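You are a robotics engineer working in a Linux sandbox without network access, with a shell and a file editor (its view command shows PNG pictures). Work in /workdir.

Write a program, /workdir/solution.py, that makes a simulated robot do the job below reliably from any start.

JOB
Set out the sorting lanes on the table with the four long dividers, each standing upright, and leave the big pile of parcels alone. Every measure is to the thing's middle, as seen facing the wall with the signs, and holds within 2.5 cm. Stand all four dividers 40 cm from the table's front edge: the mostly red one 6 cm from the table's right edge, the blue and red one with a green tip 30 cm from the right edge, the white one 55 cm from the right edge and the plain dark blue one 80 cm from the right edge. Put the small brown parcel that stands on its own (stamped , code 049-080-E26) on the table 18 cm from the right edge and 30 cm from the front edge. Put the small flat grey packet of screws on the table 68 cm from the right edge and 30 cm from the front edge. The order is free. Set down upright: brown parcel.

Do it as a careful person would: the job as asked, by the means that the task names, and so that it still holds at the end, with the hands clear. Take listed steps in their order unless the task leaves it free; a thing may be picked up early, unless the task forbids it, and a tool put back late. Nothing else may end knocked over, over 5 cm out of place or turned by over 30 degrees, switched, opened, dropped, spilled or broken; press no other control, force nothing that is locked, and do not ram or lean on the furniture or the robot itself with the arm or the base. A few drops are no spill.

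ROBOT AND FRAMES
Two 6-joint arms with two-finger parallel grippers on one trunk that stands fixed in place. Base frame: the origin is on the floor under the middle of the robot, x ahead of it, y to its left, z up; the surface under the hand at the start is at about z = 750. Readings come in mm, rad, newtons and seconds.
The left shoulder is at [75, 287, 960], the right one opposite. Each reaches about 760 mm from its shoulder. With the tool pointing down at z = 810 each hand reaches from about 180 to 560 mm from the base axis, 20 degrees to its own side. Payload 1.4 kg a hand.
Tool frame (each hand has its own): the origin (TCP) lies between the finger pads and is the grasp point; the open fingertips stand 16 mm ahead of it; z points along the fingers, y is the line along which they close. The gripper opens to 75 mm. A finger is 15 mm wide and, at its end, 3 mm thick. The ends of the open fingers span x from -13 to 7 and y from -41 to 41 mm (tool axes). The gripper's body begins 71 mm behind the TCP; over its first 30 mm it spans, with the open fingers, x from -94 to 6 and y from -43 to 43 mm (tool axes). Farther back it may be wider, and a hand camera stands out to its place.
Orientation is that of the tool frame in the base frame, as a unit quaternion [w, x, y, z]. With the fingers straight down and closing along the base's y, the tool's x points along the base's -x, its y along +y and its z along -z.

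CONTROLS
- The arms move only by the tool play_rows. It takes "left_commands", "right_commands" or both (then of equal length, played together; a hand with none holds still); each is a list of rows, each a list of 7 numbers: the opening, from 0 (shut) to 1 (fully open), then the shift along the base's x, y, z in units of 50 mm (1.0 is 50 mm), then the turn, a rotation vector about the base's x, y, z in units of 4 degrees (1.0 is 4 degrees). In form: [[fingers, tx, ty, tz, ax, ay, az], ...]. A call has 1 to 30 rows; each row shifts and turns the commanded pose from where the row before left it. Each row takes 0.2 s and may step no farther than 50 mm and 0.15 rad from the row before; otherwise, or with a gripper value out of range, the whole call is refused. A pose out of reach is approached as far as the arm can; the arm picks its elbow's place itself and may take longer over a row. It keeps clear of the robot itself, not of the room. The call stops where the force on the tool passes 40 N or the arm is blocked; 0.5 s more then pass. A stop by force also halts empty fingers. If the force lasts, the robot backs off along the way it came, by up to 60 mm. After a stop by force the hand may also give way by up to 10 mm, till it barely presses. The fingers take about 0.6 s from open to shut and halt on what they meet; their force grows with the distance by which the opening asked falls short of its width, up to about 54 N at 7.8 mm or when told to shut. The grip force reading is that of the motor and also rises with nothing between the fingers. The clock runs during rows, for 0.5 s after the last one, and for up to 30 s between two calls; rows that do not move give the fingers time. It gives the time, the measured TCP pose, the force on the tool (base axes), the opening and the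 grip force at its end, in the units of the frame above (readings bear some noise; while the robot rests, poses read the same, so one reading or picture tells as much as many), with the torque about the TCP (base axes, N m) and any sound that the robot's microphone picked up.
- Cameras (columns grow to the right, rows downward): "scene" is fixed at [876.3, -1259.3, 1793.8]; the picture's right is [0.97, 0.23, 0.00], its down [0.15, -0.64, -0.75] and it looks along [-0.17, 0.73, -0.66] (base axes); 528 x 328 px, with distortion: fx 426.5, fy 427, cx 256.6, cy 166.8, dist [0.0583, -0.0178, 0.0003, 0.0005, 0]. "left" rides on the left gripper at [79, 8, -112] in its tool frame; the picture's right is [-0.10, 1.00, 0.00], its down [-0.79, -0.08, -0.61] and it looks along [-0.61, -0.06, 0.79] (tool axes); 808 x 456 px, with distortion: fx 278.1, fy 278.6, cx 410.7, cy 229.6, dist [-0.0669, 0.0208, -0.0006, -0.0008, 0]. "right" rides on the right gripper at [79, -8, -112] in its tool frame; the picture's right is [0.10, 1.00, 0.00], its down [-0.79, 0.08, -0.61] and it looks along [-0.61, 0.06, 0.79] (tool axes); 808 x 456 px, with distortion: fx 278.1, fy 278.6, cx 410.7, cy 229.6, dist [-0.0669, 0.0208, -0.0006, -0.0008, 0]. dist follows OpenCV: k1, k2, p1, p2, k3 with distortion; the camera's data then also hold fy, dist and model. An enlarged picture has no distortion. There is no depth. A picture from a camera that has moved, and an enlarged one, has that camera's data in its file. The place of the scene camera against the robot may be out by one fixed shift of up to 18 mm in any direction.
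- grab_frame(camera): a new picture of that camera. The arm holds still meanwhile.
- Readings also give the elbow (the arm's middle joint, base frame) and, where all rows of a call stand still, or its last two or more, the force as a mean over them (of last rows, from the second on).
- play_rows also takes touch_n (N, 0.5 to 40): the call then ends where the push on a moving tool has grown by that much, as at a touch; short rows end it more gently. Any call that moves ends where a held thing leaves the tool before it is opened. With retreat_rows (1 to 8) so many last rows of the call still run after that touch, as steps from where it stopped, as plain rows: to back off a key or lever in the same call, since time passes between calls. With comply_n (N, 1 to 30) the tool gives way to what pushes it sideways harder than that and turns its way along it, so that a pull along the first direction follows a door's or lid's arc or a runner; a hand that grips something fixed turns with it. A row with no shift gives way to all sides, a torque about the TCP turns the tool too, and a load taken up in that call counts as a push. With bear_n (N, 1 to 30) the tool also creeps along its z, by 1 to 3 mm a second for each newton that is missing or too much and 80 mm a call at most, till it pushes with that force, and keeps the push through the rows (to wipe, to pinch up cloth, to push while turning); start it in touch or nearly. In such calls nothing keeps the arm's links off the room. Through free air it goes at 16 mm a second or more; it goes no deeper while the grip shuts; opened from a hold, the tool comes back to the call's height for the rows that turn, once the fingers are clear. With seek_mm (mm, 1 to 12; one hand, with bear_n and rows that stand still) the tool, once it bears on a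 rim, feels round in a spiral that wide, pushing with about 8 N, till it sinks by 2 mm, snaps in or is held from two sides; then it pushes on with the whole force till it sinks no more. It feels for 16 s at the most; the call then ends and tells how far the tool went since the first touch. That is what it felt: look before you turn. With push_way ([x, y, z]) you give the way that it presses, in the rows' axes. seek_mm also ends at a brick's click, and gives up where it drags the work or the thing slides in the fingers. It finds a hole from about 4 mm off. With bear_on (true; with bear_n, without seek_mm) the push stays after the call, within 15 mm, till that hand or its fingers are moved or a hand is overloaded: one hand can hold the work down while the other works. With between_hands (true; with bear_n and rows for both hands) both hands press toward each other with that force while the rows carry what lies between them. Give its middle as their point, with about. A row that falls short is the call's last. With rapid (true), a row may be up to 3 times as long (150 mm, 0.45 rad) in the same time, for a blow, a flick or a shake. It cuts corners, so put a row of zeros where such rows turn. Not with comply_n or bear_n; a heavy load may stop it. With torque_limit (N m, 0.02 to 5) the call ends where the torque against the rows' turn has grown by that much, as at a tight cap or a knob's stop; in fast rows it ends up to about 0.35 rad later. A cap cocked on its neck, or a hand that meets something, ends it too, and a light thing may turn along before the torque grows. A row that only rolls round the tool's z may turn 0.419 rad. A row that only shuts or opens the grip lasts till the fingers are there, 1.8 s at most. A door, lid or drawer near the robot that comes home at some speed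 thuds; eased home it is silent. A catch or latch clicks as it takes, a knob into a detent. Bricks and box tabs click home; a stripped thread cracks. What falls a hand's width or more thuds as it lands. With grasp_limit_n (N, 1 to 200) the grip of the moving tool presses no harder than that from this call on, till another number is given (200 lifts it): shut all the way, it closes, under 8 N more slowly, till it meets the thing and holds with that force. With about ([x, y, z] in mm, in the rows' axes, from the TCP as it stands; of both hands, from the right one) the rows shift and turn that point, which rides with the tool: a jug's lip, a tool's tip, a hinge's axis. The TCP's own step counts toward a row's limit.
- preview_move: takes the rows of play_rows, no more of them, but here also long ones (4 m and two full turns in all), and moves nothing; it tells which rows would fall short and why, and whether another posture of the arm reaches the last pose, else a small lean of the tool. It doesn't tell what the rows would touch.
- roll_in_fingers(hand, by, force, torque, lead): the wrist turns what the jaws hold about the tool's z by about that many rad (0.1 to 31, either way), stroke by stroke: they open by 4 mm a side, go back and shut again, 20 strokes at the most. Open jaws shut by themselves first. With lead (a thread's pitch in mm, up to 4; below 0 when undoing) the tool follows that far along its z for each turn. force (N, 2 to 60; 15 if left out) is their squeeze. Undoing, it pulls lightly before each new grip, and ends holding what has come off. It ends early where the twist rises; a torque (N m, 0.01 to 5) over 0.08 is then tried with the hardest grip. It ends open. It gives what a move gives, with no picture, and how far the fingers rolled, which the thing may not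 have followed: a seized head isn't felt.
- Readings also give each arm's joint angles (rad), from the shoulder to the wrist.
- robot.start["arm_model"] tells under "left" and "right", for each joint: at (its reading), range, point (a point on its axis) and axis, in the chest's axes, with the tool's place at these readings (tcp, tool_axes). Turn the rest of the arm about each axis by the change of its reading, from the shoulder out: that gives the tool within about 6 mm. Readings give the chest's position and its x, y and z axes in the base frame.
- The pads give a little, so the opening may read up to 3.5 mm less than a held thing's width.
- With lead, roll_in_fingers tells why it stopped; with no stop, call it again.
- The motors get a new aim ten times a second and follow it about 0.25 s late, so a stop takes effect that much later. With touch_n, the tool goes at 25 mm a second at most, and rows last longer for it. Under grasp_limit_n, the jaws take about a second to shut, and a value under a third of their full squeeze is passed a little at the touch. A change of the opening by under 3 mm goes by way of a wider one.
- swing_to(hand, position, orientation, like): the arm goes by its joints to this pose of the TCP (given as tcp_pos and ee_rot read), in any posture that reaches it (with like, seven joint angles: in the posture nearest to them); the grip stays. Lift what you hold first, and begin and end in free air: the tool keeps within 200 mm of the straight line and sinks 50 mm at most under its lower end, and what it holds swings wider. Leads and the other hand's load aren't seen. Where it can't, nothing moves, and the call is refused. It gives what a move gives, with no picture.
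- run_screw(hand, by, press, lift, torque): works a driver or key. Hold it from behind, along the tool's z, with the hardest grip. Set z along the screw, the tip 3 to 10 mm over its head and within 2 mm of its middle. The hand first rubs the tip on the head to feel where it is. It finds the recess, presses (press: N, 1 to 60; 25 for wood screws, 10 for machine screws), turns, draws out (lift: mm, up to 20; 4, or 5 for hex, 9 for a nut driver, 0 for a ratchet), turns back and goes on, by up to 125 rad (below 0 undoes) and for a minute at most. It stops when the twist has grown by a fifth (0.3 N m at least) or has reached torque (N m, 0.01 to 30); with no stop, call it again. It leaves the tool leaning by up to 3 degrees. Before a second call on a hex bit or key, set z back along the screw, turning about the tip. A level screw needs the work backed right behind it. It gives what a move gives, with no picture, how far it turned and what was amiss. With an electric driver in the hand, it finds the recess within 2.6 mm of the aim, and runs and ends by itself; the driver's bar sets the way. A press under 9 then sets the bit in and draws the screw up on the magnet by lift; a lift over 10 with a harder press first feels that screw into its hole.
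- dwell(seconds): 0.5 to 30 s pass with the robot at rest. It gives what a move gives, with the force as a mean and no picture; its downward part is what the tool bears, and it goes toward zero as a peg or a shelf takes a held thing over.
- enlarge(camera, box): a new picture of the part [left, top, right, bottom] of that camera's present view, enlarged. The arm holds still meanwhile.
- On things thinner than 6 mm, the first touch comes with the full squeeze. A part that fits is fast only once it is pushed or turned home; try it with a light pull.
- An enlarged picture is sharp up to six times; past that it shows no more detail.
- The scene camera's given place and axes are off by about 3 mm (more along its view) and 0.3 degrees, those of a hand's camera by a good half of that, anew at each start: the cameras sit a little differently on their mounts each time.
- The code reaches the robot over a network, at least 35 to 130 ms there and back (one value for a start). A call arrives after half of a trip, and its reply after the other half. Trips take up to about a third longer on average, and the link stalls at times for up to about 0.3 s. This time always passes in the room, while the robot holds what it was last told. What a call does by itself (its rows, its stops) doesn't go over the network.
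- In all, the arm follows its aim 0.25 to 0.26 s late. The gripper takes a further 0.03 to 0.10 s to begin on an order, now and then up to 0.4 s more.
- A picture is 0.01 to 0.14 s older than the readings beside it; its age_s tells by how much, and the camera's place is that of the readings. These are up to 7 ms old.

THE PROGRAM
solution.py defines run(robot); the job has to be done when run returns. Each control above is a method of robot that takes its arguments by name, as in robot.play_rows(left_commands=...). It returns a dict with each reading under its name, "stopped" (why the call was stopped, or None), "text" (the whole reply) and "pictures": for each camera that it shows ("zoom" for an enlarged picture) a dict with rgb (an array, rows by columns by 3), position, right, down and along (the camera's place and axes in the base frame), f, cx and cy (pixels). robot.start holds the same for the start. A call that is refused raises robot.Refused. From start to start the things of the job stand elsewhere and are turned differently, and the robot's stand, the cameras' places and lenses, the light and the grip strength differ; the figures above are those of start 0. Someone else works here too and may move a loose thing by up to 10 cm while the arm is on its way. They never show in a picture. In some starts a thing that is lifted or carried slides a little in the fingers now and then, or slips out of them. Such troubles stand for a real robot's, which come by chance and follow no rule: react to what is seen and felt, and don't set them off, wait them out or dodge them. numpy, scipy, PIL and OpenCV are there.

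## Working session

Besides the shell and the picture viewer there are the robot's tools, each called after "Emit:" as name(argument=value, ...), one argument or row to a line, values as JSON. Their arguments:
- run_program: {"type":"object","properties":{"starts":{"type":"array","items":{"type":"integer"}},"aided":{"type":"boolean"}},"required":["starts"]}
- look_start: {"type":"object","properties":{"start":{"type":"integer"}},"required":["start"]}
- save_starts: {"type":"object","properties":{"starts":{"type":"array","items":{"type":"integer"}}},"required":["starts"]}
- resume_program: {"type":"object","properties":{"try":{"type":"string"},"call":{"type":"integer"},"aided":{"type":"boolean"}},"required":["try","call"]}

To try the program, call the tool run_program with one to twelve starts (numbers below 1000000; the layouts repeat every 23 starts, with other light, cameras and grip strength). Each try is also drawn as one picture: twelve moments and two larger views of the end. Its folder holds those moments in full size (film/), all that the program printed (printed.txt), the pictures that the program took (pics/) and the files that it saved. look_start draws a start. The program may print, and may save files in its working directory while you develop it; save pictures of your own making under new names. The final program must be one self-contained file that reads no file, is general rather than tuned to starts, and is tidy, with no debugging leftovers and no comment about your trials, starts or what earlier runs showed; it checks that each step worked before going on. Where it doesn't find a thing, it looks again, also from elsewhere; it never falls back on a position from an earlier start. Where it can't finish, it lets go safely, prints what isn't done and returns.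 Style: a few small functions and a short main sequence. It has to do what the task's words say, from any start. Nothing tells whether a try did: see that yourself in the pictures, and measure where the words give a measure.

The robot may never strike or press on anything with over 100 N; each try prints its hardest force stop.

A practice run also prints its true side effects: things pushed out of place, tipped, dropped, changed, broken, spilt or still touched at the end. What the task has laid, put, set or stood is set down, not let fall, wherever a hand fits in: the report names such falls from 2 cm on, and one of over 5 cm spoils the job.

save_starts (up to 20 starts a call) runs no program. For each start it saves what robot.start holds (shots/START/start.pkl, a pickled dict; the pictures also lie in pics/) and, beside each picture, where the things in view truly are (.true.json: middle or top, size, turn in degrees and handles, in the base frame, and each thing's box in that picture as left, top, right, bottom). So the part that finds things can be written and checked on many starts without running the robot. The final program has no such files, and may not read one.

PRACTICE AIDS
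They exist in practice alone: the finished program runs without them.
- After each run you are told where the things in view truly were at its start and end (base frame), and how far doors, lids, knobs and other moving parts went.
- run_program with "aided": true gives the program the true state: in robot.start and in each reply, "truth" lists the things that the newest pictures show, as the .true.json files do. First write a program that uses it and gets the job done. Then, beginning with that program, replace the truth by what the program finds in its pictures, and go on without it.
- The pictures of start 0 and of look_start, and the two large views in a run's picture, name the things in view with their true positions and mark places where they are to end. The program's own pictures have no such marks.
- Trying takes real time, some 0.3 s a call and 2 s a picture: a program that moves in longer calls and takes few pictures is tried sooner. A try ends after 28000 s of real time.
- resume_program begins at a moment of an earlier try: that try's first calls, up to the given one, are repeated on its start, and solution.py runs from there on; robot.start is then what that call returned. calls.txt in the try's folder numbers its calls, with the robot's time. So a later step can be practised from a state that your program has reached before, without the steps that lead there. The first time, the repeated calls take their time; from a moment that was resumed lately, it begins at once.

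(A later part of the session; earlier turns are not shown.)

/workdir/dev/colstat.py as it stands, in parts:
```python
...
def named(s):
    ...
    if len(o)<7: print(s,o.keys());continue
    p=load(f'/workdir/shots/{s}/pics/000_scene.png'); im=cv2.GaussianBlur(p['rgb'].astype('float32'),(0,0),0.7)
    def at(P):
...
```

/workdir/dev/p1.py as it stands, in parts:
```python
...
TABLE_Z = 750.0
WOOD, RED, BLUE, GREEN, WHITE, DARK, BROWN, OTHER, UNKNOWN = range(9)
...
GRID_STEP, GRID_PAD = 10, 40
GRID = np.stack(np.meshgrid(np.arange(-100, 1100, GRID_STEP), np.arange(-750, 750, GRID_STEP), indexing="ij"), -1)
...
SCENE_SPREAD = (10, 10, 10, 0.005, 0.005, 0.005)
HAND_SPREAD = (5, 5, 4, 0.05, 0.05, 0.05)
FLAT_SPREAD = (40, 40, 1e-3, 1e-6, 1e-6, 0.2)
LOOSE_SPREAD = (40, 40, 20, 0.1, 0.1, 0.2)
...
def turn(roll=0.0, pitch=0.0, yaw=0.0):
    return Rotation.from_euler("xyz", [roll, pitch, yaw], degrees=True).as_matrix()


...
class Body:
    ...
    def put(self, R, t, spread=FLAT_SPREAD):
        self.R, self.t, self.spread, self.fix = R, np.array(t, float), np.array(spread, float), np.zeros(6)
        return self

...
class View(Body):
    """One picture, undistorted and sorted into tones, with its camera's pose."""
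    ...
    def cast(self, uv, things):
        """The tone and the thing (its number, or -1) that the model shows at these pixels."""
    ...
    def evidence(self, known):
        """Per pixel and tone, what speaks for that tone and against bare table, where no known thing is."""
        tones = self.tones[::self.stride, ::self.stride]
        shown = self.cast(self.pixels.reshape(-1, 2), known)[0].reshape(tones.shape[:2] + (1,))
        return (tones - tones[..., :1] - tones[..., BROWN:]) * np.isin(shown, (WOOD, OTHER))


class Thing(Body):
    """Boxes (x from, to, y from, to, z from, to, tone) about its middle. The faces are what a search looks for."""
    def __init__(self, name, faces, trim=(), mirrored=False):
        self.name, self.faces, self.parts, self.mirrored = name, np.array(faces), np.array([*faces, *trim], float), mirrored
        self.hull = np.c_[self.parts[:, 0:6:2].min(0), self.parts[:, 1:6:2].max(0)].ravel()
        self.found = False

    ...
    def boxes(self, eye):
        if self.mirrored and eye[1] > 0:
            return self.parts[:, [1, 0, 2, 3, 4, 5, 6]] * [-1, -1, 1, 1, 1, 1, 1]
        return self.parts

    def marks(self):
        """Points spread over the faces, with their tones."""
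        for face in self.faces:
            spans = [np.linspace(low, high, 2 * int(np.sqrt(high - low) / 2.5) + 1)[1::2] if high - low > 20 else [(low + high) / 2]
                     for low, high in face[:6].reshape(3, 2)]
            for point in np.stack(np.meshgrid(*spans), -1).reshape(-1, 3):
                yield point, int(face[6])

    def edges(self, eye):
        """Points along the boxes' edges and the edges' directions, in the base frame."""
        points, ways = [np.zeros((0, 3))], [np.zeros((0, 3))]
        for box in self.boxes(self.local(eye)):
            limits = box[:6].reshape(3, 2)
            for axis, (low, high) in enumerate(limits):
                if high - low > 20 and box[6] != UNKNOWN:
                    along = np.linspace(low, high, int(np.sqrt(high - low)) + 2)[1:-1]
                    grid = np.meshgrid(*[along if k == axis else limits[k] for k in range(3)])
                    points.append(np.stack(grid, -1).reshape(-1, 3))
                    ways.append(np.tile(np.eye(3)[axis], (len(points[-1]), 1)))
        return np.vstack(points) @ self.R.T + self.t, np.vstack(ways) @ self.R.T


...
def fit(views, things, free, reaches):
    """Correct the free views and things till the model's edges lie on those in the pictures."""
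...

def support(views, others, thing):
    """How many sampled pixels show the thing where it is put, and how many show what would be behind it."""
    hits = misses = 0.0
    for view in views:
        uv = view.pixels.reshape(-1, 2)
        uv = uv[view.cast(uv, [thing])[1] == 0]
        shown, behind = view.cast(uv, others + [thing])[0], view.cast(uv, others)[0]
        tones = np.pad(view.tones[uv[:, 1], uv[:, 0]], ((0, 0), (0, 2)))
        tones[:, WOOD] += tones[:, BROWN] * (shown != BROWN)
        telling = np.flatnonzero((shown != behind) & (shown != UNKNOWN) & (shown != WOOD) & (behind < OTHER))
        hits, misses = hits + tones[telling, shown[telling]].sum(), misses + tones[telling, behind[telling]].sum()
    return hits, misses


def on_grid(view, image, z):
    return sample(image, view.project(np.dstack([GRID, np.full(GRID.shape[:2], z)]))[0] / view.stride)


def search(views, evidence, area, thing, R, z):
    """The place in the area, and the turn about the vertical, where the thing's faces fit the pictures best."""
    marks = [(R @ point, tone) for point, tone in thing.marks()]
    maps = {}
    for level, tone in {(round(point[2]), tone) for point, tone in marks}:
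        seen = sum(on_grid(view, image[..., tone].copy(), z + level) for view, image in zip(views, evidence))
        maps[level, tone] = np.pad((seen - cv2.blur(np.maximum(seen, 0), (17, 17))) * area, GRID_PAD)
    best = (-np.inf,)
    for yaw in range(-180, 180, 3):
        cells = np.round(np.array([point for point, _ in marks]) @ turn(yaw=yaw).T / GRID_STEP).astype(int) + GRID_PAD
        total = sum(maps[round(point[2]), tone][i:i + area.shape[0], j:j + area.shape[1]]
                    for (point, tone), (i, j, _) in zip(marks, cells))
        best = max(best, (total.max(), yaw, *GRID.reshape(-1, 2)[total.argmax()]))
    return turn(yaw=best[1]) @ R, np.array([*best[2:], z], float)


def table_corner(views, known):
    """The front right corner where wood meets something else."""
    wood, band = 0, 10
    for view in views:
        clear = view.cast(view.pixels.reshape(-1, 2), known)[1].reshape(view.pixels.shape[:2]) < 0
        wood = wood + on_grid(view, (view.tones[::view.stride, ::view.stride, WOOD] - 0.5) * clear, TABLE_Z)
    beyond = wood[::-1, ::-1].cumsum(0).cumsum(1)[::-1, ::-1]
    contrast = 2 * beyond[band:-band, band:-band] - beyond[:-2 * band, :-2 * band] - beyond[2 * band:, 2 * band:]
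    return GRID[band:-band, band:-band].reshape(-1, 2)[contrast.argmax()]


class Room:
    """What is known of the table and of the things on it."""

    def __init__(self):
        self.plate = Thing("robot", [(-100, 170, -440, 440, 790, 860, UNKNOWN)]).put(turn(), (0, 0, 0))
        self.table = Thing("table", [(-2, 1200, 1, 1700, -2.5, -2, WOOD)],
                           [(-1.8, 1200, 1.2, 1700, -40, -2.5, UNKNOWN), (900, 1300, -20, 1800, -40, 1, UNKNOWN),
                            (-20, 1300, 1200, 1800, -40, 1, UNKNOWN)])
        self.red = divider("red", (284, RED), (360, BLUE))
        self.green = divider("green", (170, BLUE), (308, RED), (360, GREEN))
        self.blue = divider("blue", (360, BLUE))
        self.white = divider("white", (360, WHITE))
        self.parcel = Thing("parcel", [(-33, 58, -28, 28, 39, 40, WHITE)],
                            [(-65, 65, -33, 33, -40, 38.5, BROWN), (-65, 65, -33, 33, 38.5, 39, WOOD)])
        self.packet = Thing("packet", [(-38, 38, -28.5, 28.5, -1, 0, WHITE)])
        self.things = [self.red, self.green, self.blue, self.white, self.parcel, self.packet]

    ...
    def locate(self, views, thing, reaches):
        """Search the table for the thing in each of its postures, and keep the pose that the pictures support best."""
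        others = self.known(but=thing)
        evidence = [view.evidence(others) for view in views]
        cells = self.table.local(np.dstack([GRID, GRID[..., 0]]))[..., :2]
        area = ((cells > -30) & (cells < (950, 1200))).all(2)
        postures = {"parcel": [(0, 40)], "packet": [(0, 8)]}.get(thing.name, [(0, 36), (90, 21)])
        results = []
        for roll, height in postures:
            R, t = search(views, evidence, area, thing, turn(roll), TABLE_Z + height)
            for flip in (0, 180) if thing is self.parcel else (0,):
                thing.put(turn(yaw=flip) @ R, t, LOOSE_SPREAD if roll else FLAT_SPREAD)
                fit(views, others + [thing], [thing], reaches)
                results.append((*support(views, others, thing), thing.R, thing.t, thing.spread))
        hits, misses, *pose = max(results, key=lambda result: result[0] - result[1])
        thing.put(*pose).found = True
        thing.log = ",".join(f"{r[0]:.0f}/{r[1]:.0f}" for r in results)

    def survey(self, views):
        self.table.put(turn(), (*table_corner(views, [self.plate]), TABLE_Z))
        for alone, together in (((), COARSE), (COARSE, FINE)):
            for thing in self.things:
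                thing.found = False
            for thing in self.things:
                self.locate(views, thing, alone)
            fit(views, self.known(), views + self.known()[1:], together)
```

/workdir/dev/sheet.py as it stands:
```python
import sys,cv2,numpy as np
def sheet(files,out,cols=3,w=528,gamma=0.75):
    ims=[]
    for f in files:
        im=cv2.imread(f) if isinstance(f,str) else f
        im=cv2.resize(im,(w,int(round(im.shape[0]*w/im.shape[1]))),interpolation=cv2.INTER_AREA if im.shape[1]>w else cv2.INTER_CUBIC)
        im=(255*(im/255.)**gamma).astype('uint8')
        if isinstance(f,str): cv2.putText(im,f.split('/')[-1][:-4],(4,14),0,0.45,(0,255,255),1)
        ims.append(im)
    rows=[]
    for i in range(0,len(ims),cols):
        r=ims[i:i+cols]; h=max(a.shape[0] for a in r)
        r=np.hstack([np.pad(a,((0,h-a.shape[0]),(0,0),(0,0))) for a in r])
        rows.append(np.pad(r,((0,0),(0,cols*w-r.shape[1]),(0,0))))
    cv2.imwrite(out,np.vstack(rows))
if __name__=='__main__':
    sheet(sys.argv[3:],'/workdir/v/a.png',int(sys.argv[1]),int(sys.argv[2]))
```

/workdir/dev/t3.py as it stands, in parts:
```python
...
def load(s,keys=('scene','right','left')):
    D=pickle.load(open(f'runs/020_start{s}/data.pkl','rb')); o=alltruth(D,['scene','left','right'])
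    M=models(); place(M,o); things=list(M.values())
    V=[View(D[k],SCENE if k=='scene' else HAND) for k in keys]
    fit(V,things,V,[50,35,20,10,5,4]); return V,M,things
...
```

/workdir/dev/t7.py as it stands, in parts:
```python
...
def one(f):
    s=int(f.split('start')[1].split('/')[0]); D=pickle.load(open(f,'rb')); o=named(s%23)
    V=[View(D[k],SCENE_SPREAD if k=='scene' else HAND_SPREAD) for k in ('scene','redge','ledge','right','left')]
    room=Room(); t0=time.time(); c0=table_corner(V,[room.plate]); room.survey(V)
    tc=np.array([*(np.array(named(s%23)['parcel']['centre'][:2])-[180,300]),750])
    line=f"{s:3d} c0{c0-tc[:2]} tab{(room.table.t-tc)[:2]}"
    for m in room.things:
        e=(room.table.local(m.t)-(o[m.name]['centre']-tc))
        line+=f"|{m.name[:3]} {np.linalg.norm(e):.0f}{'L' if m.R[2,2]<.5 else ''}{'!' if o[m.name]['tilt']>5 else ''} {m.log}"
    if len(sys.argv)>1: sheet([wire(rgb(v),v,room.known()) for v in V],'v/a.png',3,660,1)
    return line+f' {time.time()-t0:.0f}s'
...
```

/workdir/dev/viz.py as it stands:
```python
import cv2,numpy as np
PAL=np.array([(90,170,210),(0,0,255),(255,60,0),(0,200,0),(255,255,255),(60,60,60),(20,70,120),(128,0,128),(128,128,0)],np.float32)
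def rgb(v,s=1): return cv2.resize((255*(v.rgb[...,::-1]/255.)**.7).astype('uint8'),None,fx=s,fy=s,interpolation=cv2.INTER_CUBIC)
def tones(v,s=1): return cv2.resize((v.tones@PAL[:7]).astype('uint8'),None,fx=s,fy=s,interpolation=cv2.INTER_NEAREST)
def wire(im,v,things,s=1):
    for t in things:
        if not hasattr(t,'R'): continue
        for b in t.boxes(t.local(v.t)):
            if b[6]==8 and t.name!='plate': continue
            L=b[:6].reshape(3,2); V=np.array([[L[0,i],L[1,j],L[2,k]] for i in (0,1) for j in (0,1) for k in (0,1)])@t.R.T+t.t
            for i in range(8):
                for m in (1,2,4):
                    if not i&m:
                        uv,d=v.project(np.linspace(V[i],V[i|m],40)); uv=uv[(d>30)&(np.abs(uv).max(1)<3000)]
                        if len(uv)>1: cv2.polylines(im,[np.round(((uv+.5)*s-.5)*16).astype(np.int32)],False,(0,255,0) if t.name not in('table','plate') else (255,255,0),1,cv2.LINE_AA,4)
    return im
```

```bash
cd /workdir; cat > dev/t8.py <<'E'
from t7 import *
ims=[]
for s in (6,11,22,0):
    f=glob.glob(f'runs/02[34]_start{s}/data.pkl')[0]; D=pickle.load(open(f,'rb'))
    V=[View(D[k],SCENE_SPREAD if k=='scene' else HAND_SPREAD) for k in ('scene','redge','ledge','right','left')]
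    room=Room(); tot=0
    for v in V:
        clear = v.cast(v.pixels.reshape(-1, 2), [room.plate])[1].reshape(v.pixels.shape[:2]) < 0
        m=on_grid(v,(v.tones[::v.stride,::v.stride]@PAL[:7])*clear[...,None],750)
        ims.append(m.astype('uint8'))
sheet(ims,'v/a.png',5,360,1)
E
python3 dev/t8.py
```

```text
(no output)
```

View /workdir/v/a.png

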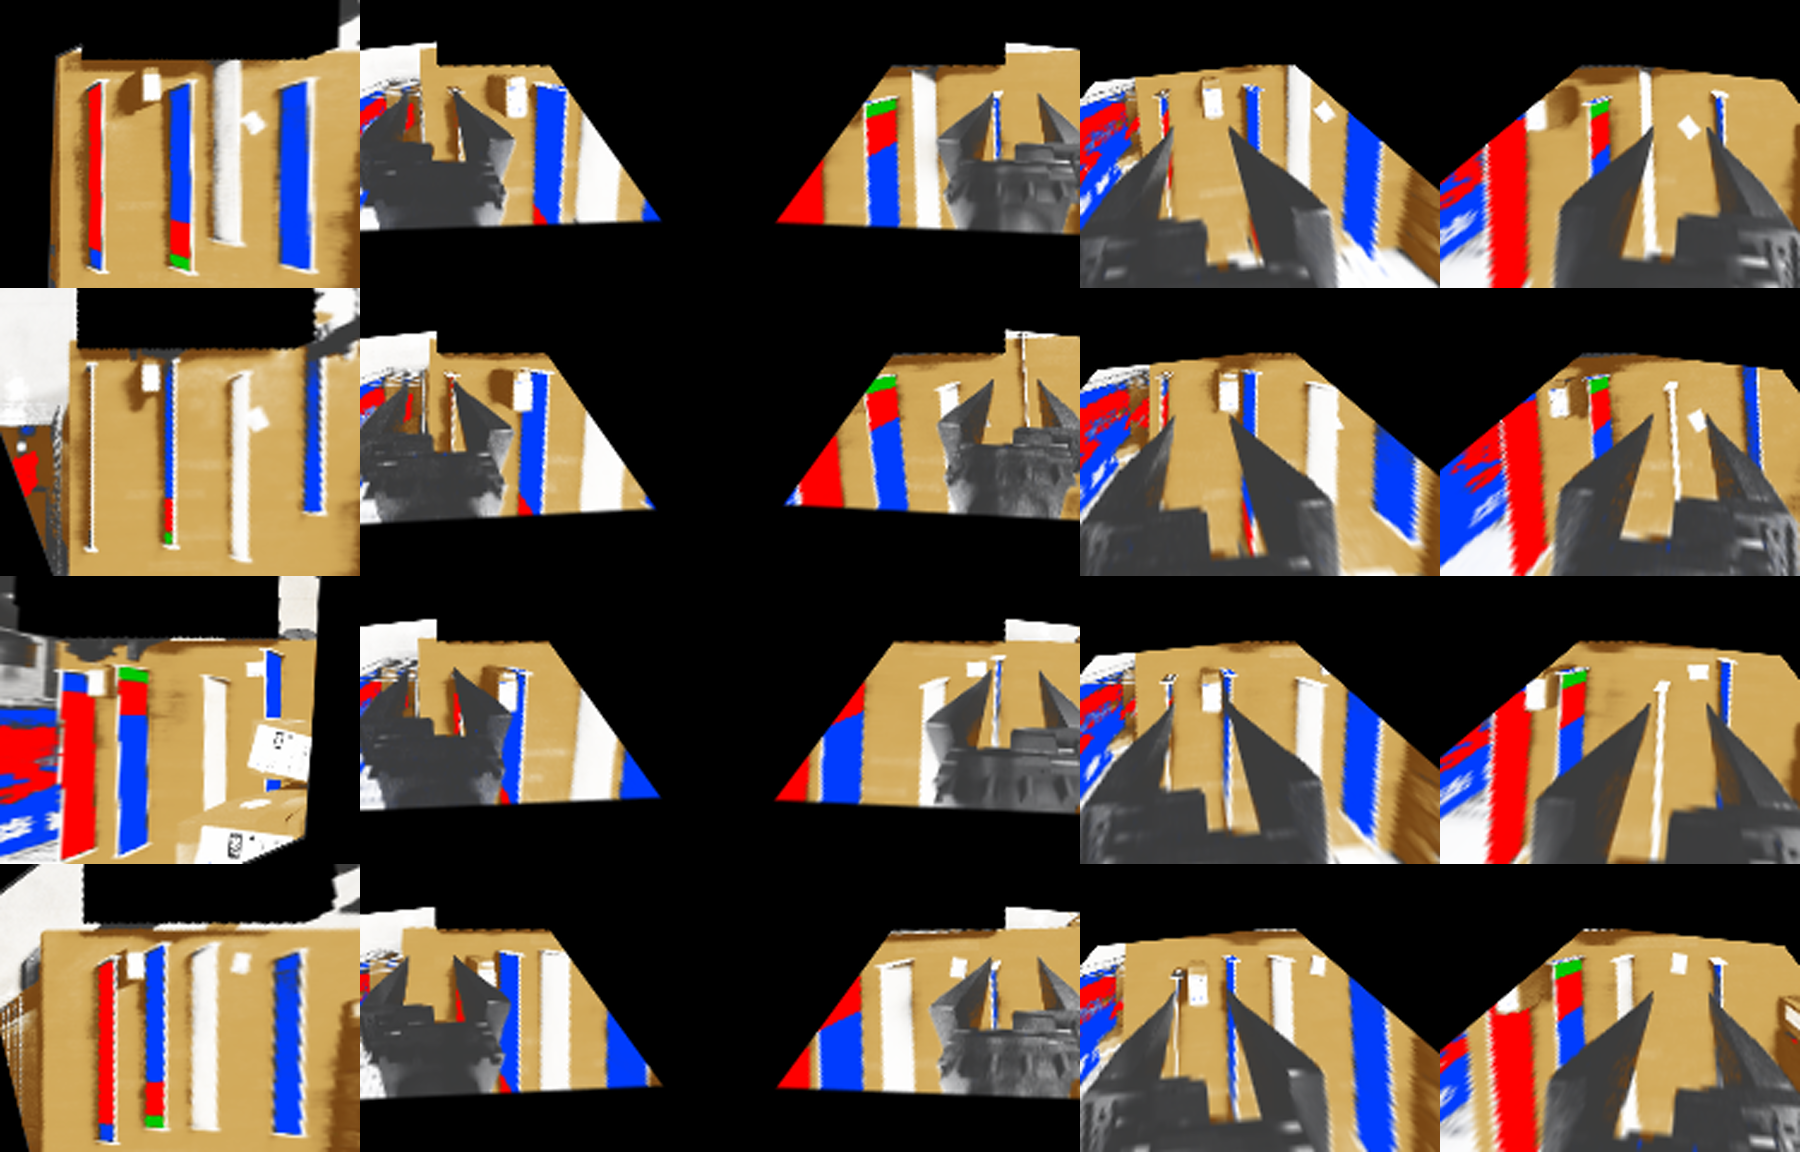

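```bash
cd /workdir; python3 - <<'E'
s=open('dev/p1.py').read()
a=s.index('def table_corner'); b=s.index('class Room')
s=s[:a]+'''def table_corner(views, known):
    """The front right corner of the wood that these views show near the robot."""
    wood = 0
    for view in views:
        tones = view.tones[::view.stride, ::view.stride]
        clear = view.cast(view.pixels.reshape(-1, 2), known)[1].reshape(tones.shape[:2]) < 0
        wood = wood + on_grid(view, (tones[..., WOOD] + tones[..., BROWN] - 0.4) * clear, TABLE_Z) * (GRID[..., 0] < 350)
    return GRID.reshape(-1, 2)[wood[::-1, ::-1].cumsum(0).cumsum(1)[::-1, ::-1].argmax()]


'''+s[b:]
s=s.replace("return (tones - tones[..., :1] - tones[..., BROWN:]) *","return (tones - 0.3 * (tones[..., :1] + tones[..., BROWN:])) *")
a=s.index('def support'); b=s.index('def on_grid')
s=s[:a]+'''def support(views, others, thing):
    """How many sampled pixels bear out the thing's pose, and how many speak against it. Dark ones may be the robot."""
    hits = misses = 0.0
    for view in views:
        uv = view.pixels.reshape(-1, 2)
        uv = uv[view.cast(uv, [thing])[1] == 0]
        shown, owner = view.cast(uv, others + [thing])
        telling = (owner == len(others)) & (shown != WOOD) & (shown < OTHER)
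        tones = view.tones[uv[telling, 1], uv[telling, 0]]
        right = tones[np.arange(len(tones)), shown[telling]].sum()
        hits, misses = hits + right, misses + len(tones) - right - tones[:, DARK].sum()
    return hits, misses


'''+s[b:]
s=s.replace("result[0] - result[1])","result[0] - 2 * result[1])").replace("table_corner(views, [self.plate])","table_corner(views[1:3], [self.plate])")
open('dev/p1.py','w').write(s)
E
sed -i 's/table_corner(V,/table_corner(V[1:3],/' dev/t7.py
OMP_NUM_THREADS=1 OPENBLAS_NUM_THREADS=1 python3 dev/t7.py
```

```text
  0 c0[  0. -10.] tab[-1.  1.]|red 1 1284/318,867/862|gre 1 2175/131,1043/1061|blu 1 1160/114,585/569|whi 1 2368/134,1925/223|par 2 555/214,587/184|pac 2 300/8 5s
  1 c0[-10.   0.] tab[ 1. -2.]|red 117L 636/1354,846/502|gre 1 2724/173,1347/1337|blu 3 868/462,480/1621|whi 2 2347/73,2114/585|par 2 744/224,672/258|pac 2 169/5 5s
  2 c0[-10.  10.] tab[ 2. -8.]|red 137L 869/1424,674/561|gre 2 2936/350,1739/1354|blu 3 1173/131,852/1392|whi 2 2500/94,2253/347|par 2 994/223,918/260|pac 4 255/7 5s
  3 c0[-10.   0.] tab[-2. -4.]|red 539 814/1579,469/1729|gre 441 1121/431,675/519|blu 451 1441/757,576/668|whi 2 1981/67,1672/444|par 1 505/291,577/254|pac 3 332/6 5s
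  4 c0[-10.   0.] tab[-4. -1.]|red 2 828/216,104/1019|gre 1 2081/154,1057/958|blu 2L! 639/1062,2655/128|whi 1 1288/101,1121/158|par 2 641/188,599/225|pac 3 154/7 6s
  5 c0[  0. -40.] tab[-12.   4.]|red 2 914/198,485/1014|gre 3 1696/100,798/818|blu 4 1071/81,823/762|whi 441L 728/182,2089/227|par 1 730/269,662/319|pac 4 186/6 5s
  6 c0[-10.  10.] tab[ 4. -7.]|red 2 2047/332,1042/1770|gre 2 2714/171,1068/1222|blu 3 1183/94,633/628|whi 3 2716/140,2318/414|par 3 1283/231,1195/299|pac 3 166/6 6s
  7 c0[  0. -20.] tab[-6. -1.]|red 2 1330/165,873/840|gre 3 2009/165,960/827|blu 4 991/76,489/420|whi 5L 989/116,1489/138|par 1 664/244,612/282|pac 4 204/4 6s
  8 c0[-10. -30.] tab[-1. -3.]|red 1 1257/289,638/1743|gre 2 1747/161,988/912|blu 3 1105/81,786/449|whi 1 1810/94,1348/381|par 3 958/211,890/216|pac 3 172/3 5s
  9 c0[-10. -10.] tab[-1.  0.]|red 1 1437/278,853/905|gre 1 2097/298,1193/832|blu 3 1054/110,617/834|whi 2 2632/109,2320/317|par 2 685/191,754/141|pac 3 200/4 6s
 10 c0[0. 0.] tab[-2.  1.]|red 0 1660/233,1007/1191|gre 1 2404/172,1085/1277|blu 1 944/213,322/361|whi 1 2030/72,1942/563|par 3 989/188,946/214|pac 1 259/4 5s
 11 c0[-10. -20.] tab[-0. -6.]|red 347 283/1080,328/1759|gre 619 569/317,533/1107|blu 587 963/763,66/496|whi 4 1508/62,1072/417|par 3 1026/147,951/218|pac 4 98/10 6s
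 12 c0[-10. -11.] tab[ 1. -2.]|red 4L! 875/1637,1566/933|gre 2 3249/127,1471/1396|blu 4 937/70,516/394|whi 3 2118/73,1825/500|par 2 777/294,839/253|pac 3 124/8 5s
 19 c0[-20.   0.] tab[ 0. -8.]|red 628 744/1652,360/2147|gre 1 1654/100,248/927|blu 2 773/262,434/1673|whi 88L! 1914/1047,2684/151|par 1 711/255,770/218|pac 2 235/8 5s
 20 c0[-10. -10.] tab[-7. -0.]|red 1 1266/324,663/1215|gre 2 2103/118,798/871|blu 2 1080/219,714/1777|whi 2 2110/105,1779/389|par 2 689/203,701/166|pac 1 192/6 6s
 21 c0[-10. -10.] tab[-3.  1.]|red 0 1498/256,394/1532|gre 2 3155/119,1440/1493|blu 2 1327/90,1015/999|whi 3L! 2002/540,2262/18|par 1 887/293,954/238|pac 1 149/11 5s
 22 c0[0. 0.] tab[ 0. -0.]|red 1 1337/211,659/615|gre 0 2176/262,743/1231|blu 1 1485/1125,945/2230|whi 1 2348/262,1690/772|par 2 701/158,606/199|pac 2 356/4 7s
 27 c0[-10.   0.] tab[-2. -3.]|red 1 693/175,302/426|gre 0 1875/160,1098/922|blu 72L! 619/1090,2275/907|whi 1 1181/370,996/649|par 2 608/209,570/243|pac 2 167/22 5s
 36 c0[-20. -20.] tab[ 3. -1.]|red 483 638/1836,358/2060|gre 2 1516/109,584/846|blu 4 1251/114,923/862|whi 2 2074/78,1327/810|par 2 678/161,629/203|pac 2 126/11 4s
 44 c0[-10. -10.] tab[-5.  0.]|red 23L 930/1373,689/651|gre 2 3282/143,1516/1502|blu 3 1361/518,932/2384|whi 4L! 2226/483,2791/28|par 2 735/362,799/312|pac 2 197/26 5s
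 58 c0[-10.  -1.] tab[-2. -4.]|red 4L! 849/1612,1661/573|gre 1 3108/114,1584/1378|blu 3 803/190,400/1567|whi 3 2161/56,1471/1271|par 2 817/234,766/264|pac 3 185/11 5s
 73 c0[-10.   0.] tab[-5. -4.]|red 3 1162/212,595/630|gre 2 2581/256,1486/1130|blu 110L! 1245/1377,2806/918|whi 1 1961/475,1685/341|par 2 640/264,679/231|pac 4 239/28 4s
```

```bash
cd /workdir; export OMP_NUM_THREADS=1 OPENBLAS_NUM_THREADS=1; python3 dev/t7.py 3; cp v/a.png v/b.png;  python3 dev/t7.py 11; cp v/a.png v/c.png; python3 dev/sheet.py 1 1700 v/b.png v/c.png
```

```text
  3 c0[-10.   0.] tab[-2. -4.]|red 539 814/1579,469/1729|gre 441 1121/431,675/519|blu 451 1441/757,576/668|whi 2 1981/67,1672/444|par 1 505/291,577/254|pac 3 332/6 5s
 11 c0[-10. -20.] tab[-0. -6.]|red 347 283/1080,328/1759|gre 619 569/317,533/1107|blu 587 963/763,66/496|whi 4 1508/62,1072/417|par 3 1026/147,951/218|pac 4 98/10 5s
```

View /workdir/v/a.png

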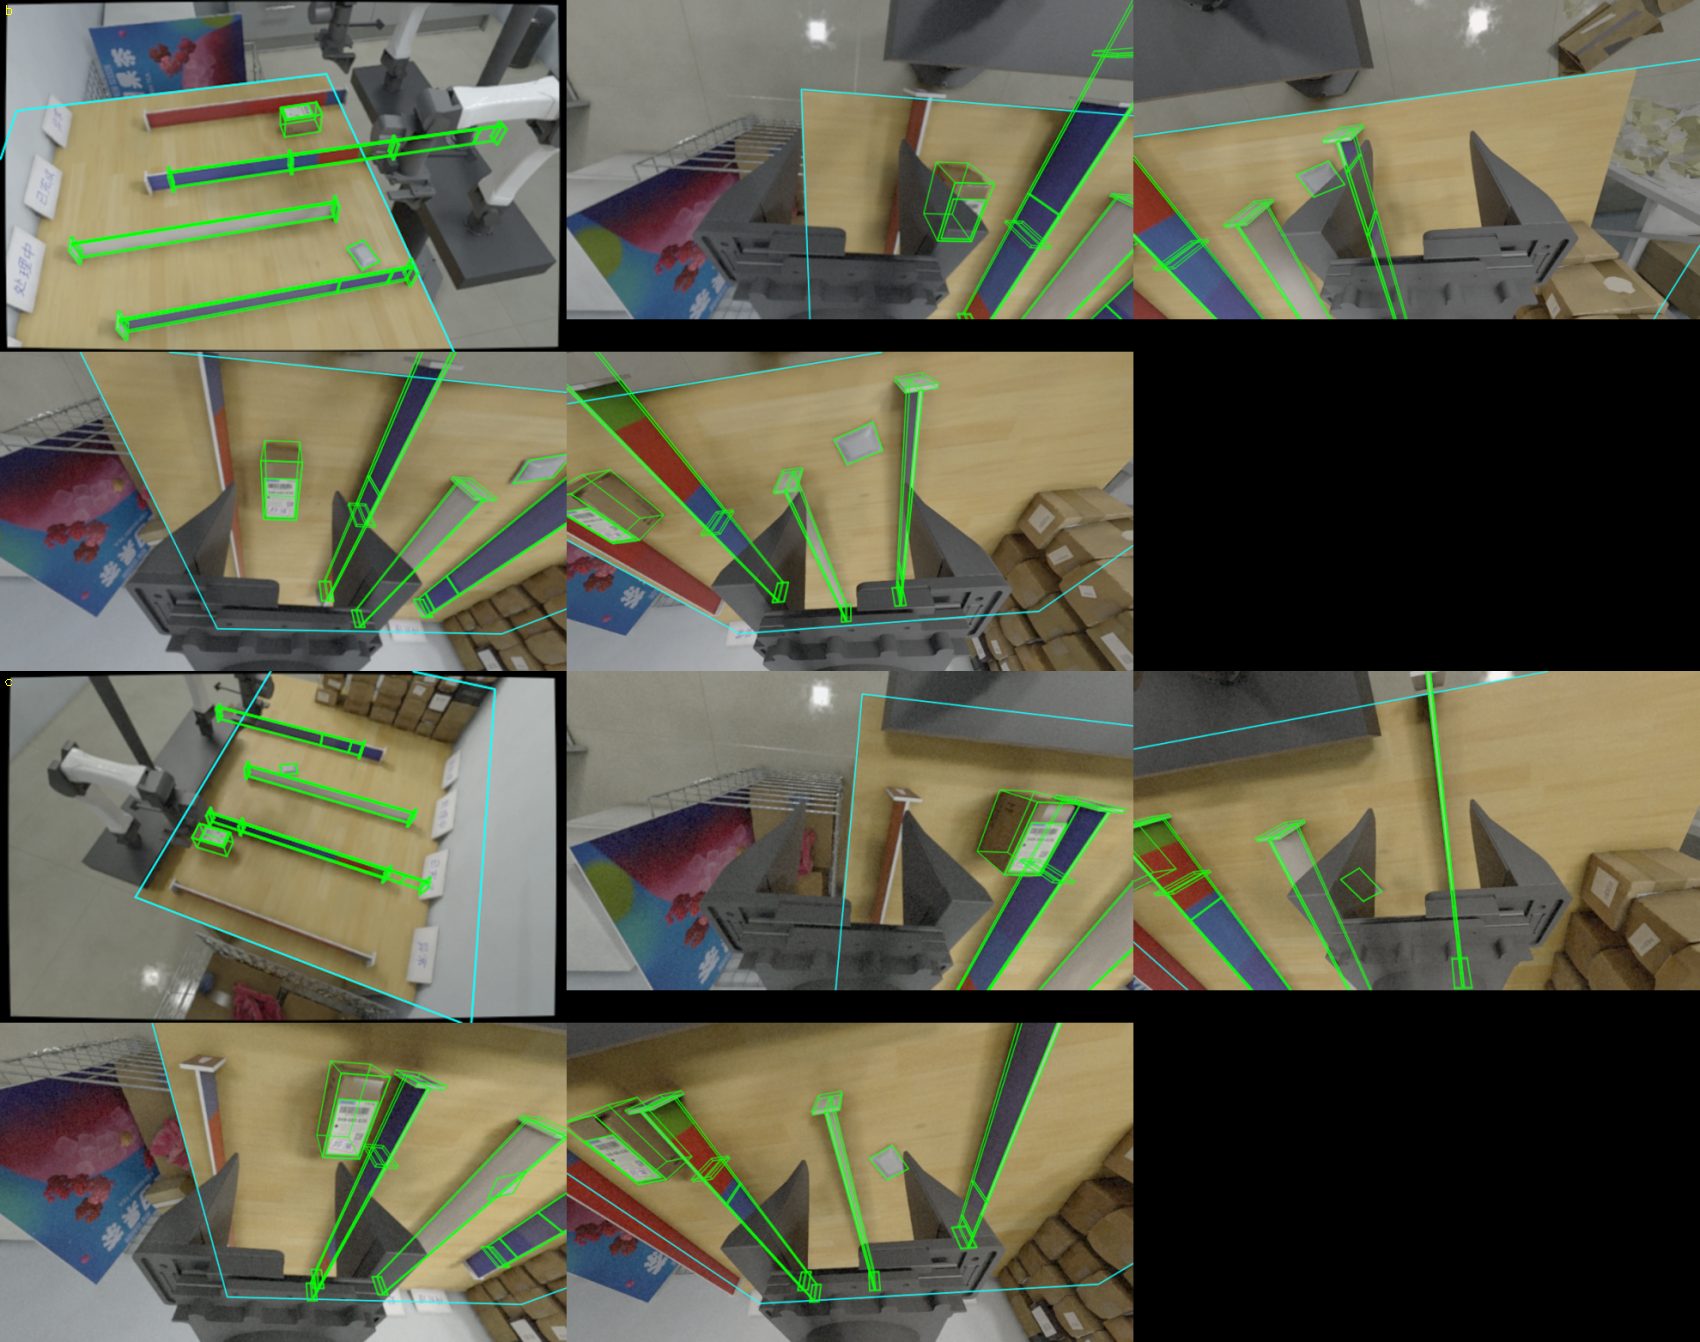

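```bash
cd /workdir; python3 - <<'E'
s=open('dev/p1.py').read()
a=s.index('    def marks(self)'); b=s.index('    def edges(self')
s=s[:a]+'''    def marks(self, side):
        """Points spread over the faces, with their tones, as seen from this side of the thing."""
        for face in self.boxes((0, side, 0))[:self.face_count]:
            spans = [np.linspace(low, high, 2 * int(np.sqrt(high - low) / 2.5) + 1)[1::2] if high - low > 20
                     else [(low + high) / 2] for low, high in face[:6].reshape(3, 2)]
            for point in np.stack(np.meshgrid(*spans), -1).reshape(-1, 3):
                yield point, int(face[6])

'''+s[b:]
s=s.replace("self.name, self.faces, self.parts, self.mirrored = name, np.array(faces), np.array([*faces, *trim], float), mirrored",
 "self.name, self.parts, self.face_count, self.mirrored = name, np.array([*faces, *trim], float), len(faces), mirrored")
a=s.index('def search'); b=s.index('def table_corner')
s=s[:a]+'''def search(views, evidence, area, thing, R, z, count=3):
    """A few poses in the area, R turned about the vertical, at which the thing's faces fit the pictures best."""
    marks = [(R @ point, tone, side) for side in (-1, 1) for point, tone in thing.marks(side)]
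    keys, maps = [(round(point[2]), tone, side) for point, tone, side in marks], {}
    for level, tone, side in set(keys):
        cells = np.dstack([GRID, np.full(area.shape, z + level)])
        seen = sum(on_grid(view, image[..., tone].copy(), z + level) * ((view.t - cells) @ R[:, 1] * side > 0)
                   for view, image in zip(views, evidence))
        maps[level, tone, side] = np.pad(seen * area, GRID_PAD)
    yaws, totals = range(-180, 180, 3), []
    for yaw in yaws:
        offsets = np.round(np.array([mark[0] for mark in marks]) @ turn(yaw=yaw).T / GRID_STEP).astype(int) + GRID_PAD
        totals.append(sum(maps[key][i:i + area.shape[0], j:j + area.shape[1]] for key, (i, j, _) in zip(keys, offsets)))
    best, turns = np.max(totals, 0), np.argmax(totals, 0)
    for _ in range(count):
        cell = np.unravel_index(best.argmax(), best.shape)
        pose = turn(yaw=yaws[turns[cell]]) @ R, np.array([*GRID[cell], z], float)
        yield pose
        away = (np.dstack([GRID, np.full(area.shape, z)]) - pose[1]) @ pose[0]
        best[(np.abs(away) < thing.hull[1::2] + 40).all(2)] = -np.inf


'''+s[b:]
a=s.index('        for roll, height in postures'); b=s.index('        hits, misses, *pose')
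s=s[:a]+'''        for roll, height in postures:
            spread = LOOSE_SPREAD if roll else FLAT_SPREAD
            poses = search(views, evidence, area, thing, turn(roll), TABLE_Z + height)
            R, t = max(poses, key=lambda pose: np.dot(support(views, others, thing.put(*pose)), (1, -1)))
            for flip in (0, 180) if thing is self.parcel or roll else (0,):
                fit(views, others + [thing.put(turn(yaw=flip) @ R, t, spread)], [thing], reaches)
                results.append((*support(views, others, thing), thing.R, thing.t, spread))
'''+s[b:]
s=s.replace("self.things = [self.red, self.green,","self.things = [self.green, self.red,")
open('dev/p1.py','w').write(s)
E
OMP_NUM_THREADS=1 OPENBLAS_NUM_THREADS=1 python3 dev/t7.py
```

```text
  0 c0[  0. -10.] tab[-1.  1.]|gre 1 2174/130,1360/766,1041/1071|red 1 1284/318,1006/609,867/864|blu 1 1160/114,596/554,684/478|whi 1 2365/132,1926/223,1928/221|par 2 556/214,587/184|pac 2 300/8 9s
  1 c0[-10.   0.] tab[ 1. -0.]|gre 1 2722/167,1633/969,1369/1326|red 1 1251/357,753/600,844/605|blu 2 844/521,204/318,231/302|whi 1 2348/75,2117/583,2124/579|par 2 754/214,676/253|pac 1 168/9 8s
  2 c0[-10.  10.] tab[ 2. -7.]|gre 2 2938/344,1593/1285,1737/1366|red 2 1292/376,749/526,672/564|blu 1 1176/129,263/429,293/459|whi 1 2496/96,2259/377,2185/448|par 3 928/233,999/182|pac 3 256/7 8s
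  3 c0[-10.   0.] tab[ 1. -2.]|gre 1 3095/144,1659/1130,1624/1505|red 1 1198/358,274/372,227/457|blu 1 1364/186,254/365,269/334|whi 1 1980/66,1725/422,1763/388|par 3 570/254,502/295|pac 277 385/72 7s
  4 c0[-10.   0.] tab[-4. -2.]|gre 410L 2077/158,2622/169,1823/1018|red 2 825/214,196/674,110/731|blu 409! 1341/617,1005/838,950/892|whi 2 1267/110,1093/149,1111/157|par 2 640/190,597/223|pac 798 248/23 9s
  5 c0[  0. -40.] tab[-11. -21.]|gre 24 1497/286,908/727,763/866|red 26 791/407,37/414,16/424|blu 21 1042/77,762/790,821/772|whi 465L 1394/227,2253/275,2258/271|par 25 714/311,648/342|pac 21 187/2 9s
  6 c0[-10.  10.] tab[ 4. -7.]|gre 2 2714/171,1791/648,1076/1214|red 2 2046/332,1480/1457,1229/1546|blu 3 1183/94,633/611,737/493|whi 3 2716/140,2317/415,2372/365|par 3 1281/232,1196/300|pac 3 166/6 8s
  7 c0[  0. -20.] tab[-6. -2.]|gre 3 2010/169,1166/695,944/841|red 3 1330/168,870/840,864/858|blu 3 990/79,390/394,756/387|whi 3 1767/70,1494/139,1511/152|par 0 662/243,612/279|pac 314 458/58 8s
  8 c0[-10. -30.] tab[-0. -4.]|gre 1 1410/534,511/263,270/405|red 1 1038/333,96/578,23/662|blu 2 1085/96,796/440,833/437|whi 1 1653/309,1572/351,1623/414|par 3 883/167,824/192|pac 795 188/89 8s
  9 c0[-10. -10.] tab[-3. -0.]|gre 3 2100/289,1192/832,1005/985|red 2 1437/272,1038/654,904/823|blu 5 1062/108,277/269,237/297|whi 95 2732/109,2319/318,2333/301|par 361 553/457,492/437|pac 342 414/11 9s
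 10 c0[0. 0.] tab[-2.  1.]|gre 1 2403/173,1053/830,1088/1278|red 0 1660/233,1091/1153,1009/1189|blu 2 943/213,337/429,345/418|whi 1 2030/72,1942/565,1851/736|par 3 988/188,946/214|pac 298 288/10 8s
 11 c0[-10. -20.] tab[ 1. -5.]|gre 0 2121/238,1121/1098,1127/1169|red 2 951/348,33/773,94/702|blu 1 925/78,199/466,229/431|whi 1 1519/59,1090/424,1305/629|par 2 1031/146,955/219|pac 827 224/49 9s
 12 c0[-10. -11.] tab[-2. -3.]|gre 4 3247/122,1949/1009,1511/1370|red 424L! 359/674,979/248,644/562|blu 6 935/69,723/331,474/386|whi 3 2120/69,1822/499,1977/586|par 2 774/298,836/254|pac 543 371/17 7s
 19 c0[-20.   0.] tab[ 1. -7.]|gre 1 2563/132,1301/1204,1253/1270|red 1 990/328,430/671,550/792|blu 1 781/264,80/744,95/739|whi 75L! 1906/1054,2750/135,2742/140|par 2 771/221,713/255|pac 807 166/38 8s
 20 c0[-10. -10.] tab[-7. -0.]|gre 2 2104/114,1011/659,788/877|red 1 1266/326,312/903,781/892|blu 2 1085/217,254/437,308/420|whi 2 2114/106,1791/398,1566/423|par 2 706/167,689/219|pac 1 189/6 8s
 21 c0[-10. -10.] tab[-4.  0.]|gre 2 3156/120,1791/1142,1436/1492|red 1 1499/257,917/1548,894/1587|blu 2 1326/90,1016/996,866/885|whi 3L! 2003/547,2262/18,2254/18|par 1 954/238,887/293|pac 861 218/5 9s
 22 c0[0. 0.] tab[-0. -1.]|gre 0 2175/265,1742/578,751/1235|red 1 1338/209,808/546,582/653|blu 459 923/603,189/994,174/1060|whi 1 2351/260,1682/782,1971/466|par 2 700/158,606/198|pac 3 356/4 8s
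 27 c0[-10.   0.] tab[-2. -3.]|gre 1 1877/156,2238/719,1927/1132|red 1 694/177,284/275,313/441|blu 188L! 719/645,1937/373,1678/396|whi 0 1249/200,1105/543,1127/708|par 3 573/244,613/208|pac 796 208/17 8s
 36 c0[-20. -20.] tab[-1. -0.]|gre 3 2645/336,449/270,155/516|red 3 799/470,60/390,11/349|blu 3 1250/116,343/396,112/349|whi 2 2073/76,2170/298,2166/266|par 1 622/191,671/147|pac 453 397/15 8s
 44 c0[-10. -10.] tab[-5.  1.]|gre 1 3283/138,1993/990,1532/1507|red 2 1413/220,1191/491,671/644|blu 1 1332/540,236/394,231/446|whi 3L! 2214/514,2792/29,2791/33|par 2 801/314,737/364|pac 1 189/35 9s
 58 c0[-10.  -1.] tab[-1. -4.]|gre 1 3106/113,1327/1013,1577/1375|red 3L! 919/1240,1703/531,1657/570|blu 3 801/191,287/369,275/362|whi 3 2160/56,1464/1279,1953/778|par 2 763/265,817/232|pac 586 267/33 8s
 73 c0[-10.   0.] tab[-5. -2.]|gre 410L 2580/259,3207/417,2543/1114|red 3 1161/214,1005/477,537/596|blu 410! 1766/621,1336/813,1322/812|whi 1 1871/209,1673/294,1634/207|par 2 640/266,681/229|pac 3 238/5 7s
```

```bash
cd /workdir; cat > dev/t9.py <<'E'
from t7 import *
from colstat import load
ims=[]
for s in (0,1,22,10,8,16,40,44,29):
    o=named(s); v=View(load(f'shots/{s}/pics/000_scene.png'),SCENE_SPREAD)
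    t=Thing('plate',[(310,1020,1210,1650,0,520,UNKNOWN),(0,1020,0,1650,-1,0,UNKNOWN)]).put(turn(),[*(np.array(o['parcel']['centre'][:2])-[180,300]),750])
    ims.append(wire(rgb(v),v,[t]))
sheet(ims,'v/a.png',3,528,1)
E
python3 dev/t9.py
```

```text
(no output)
```

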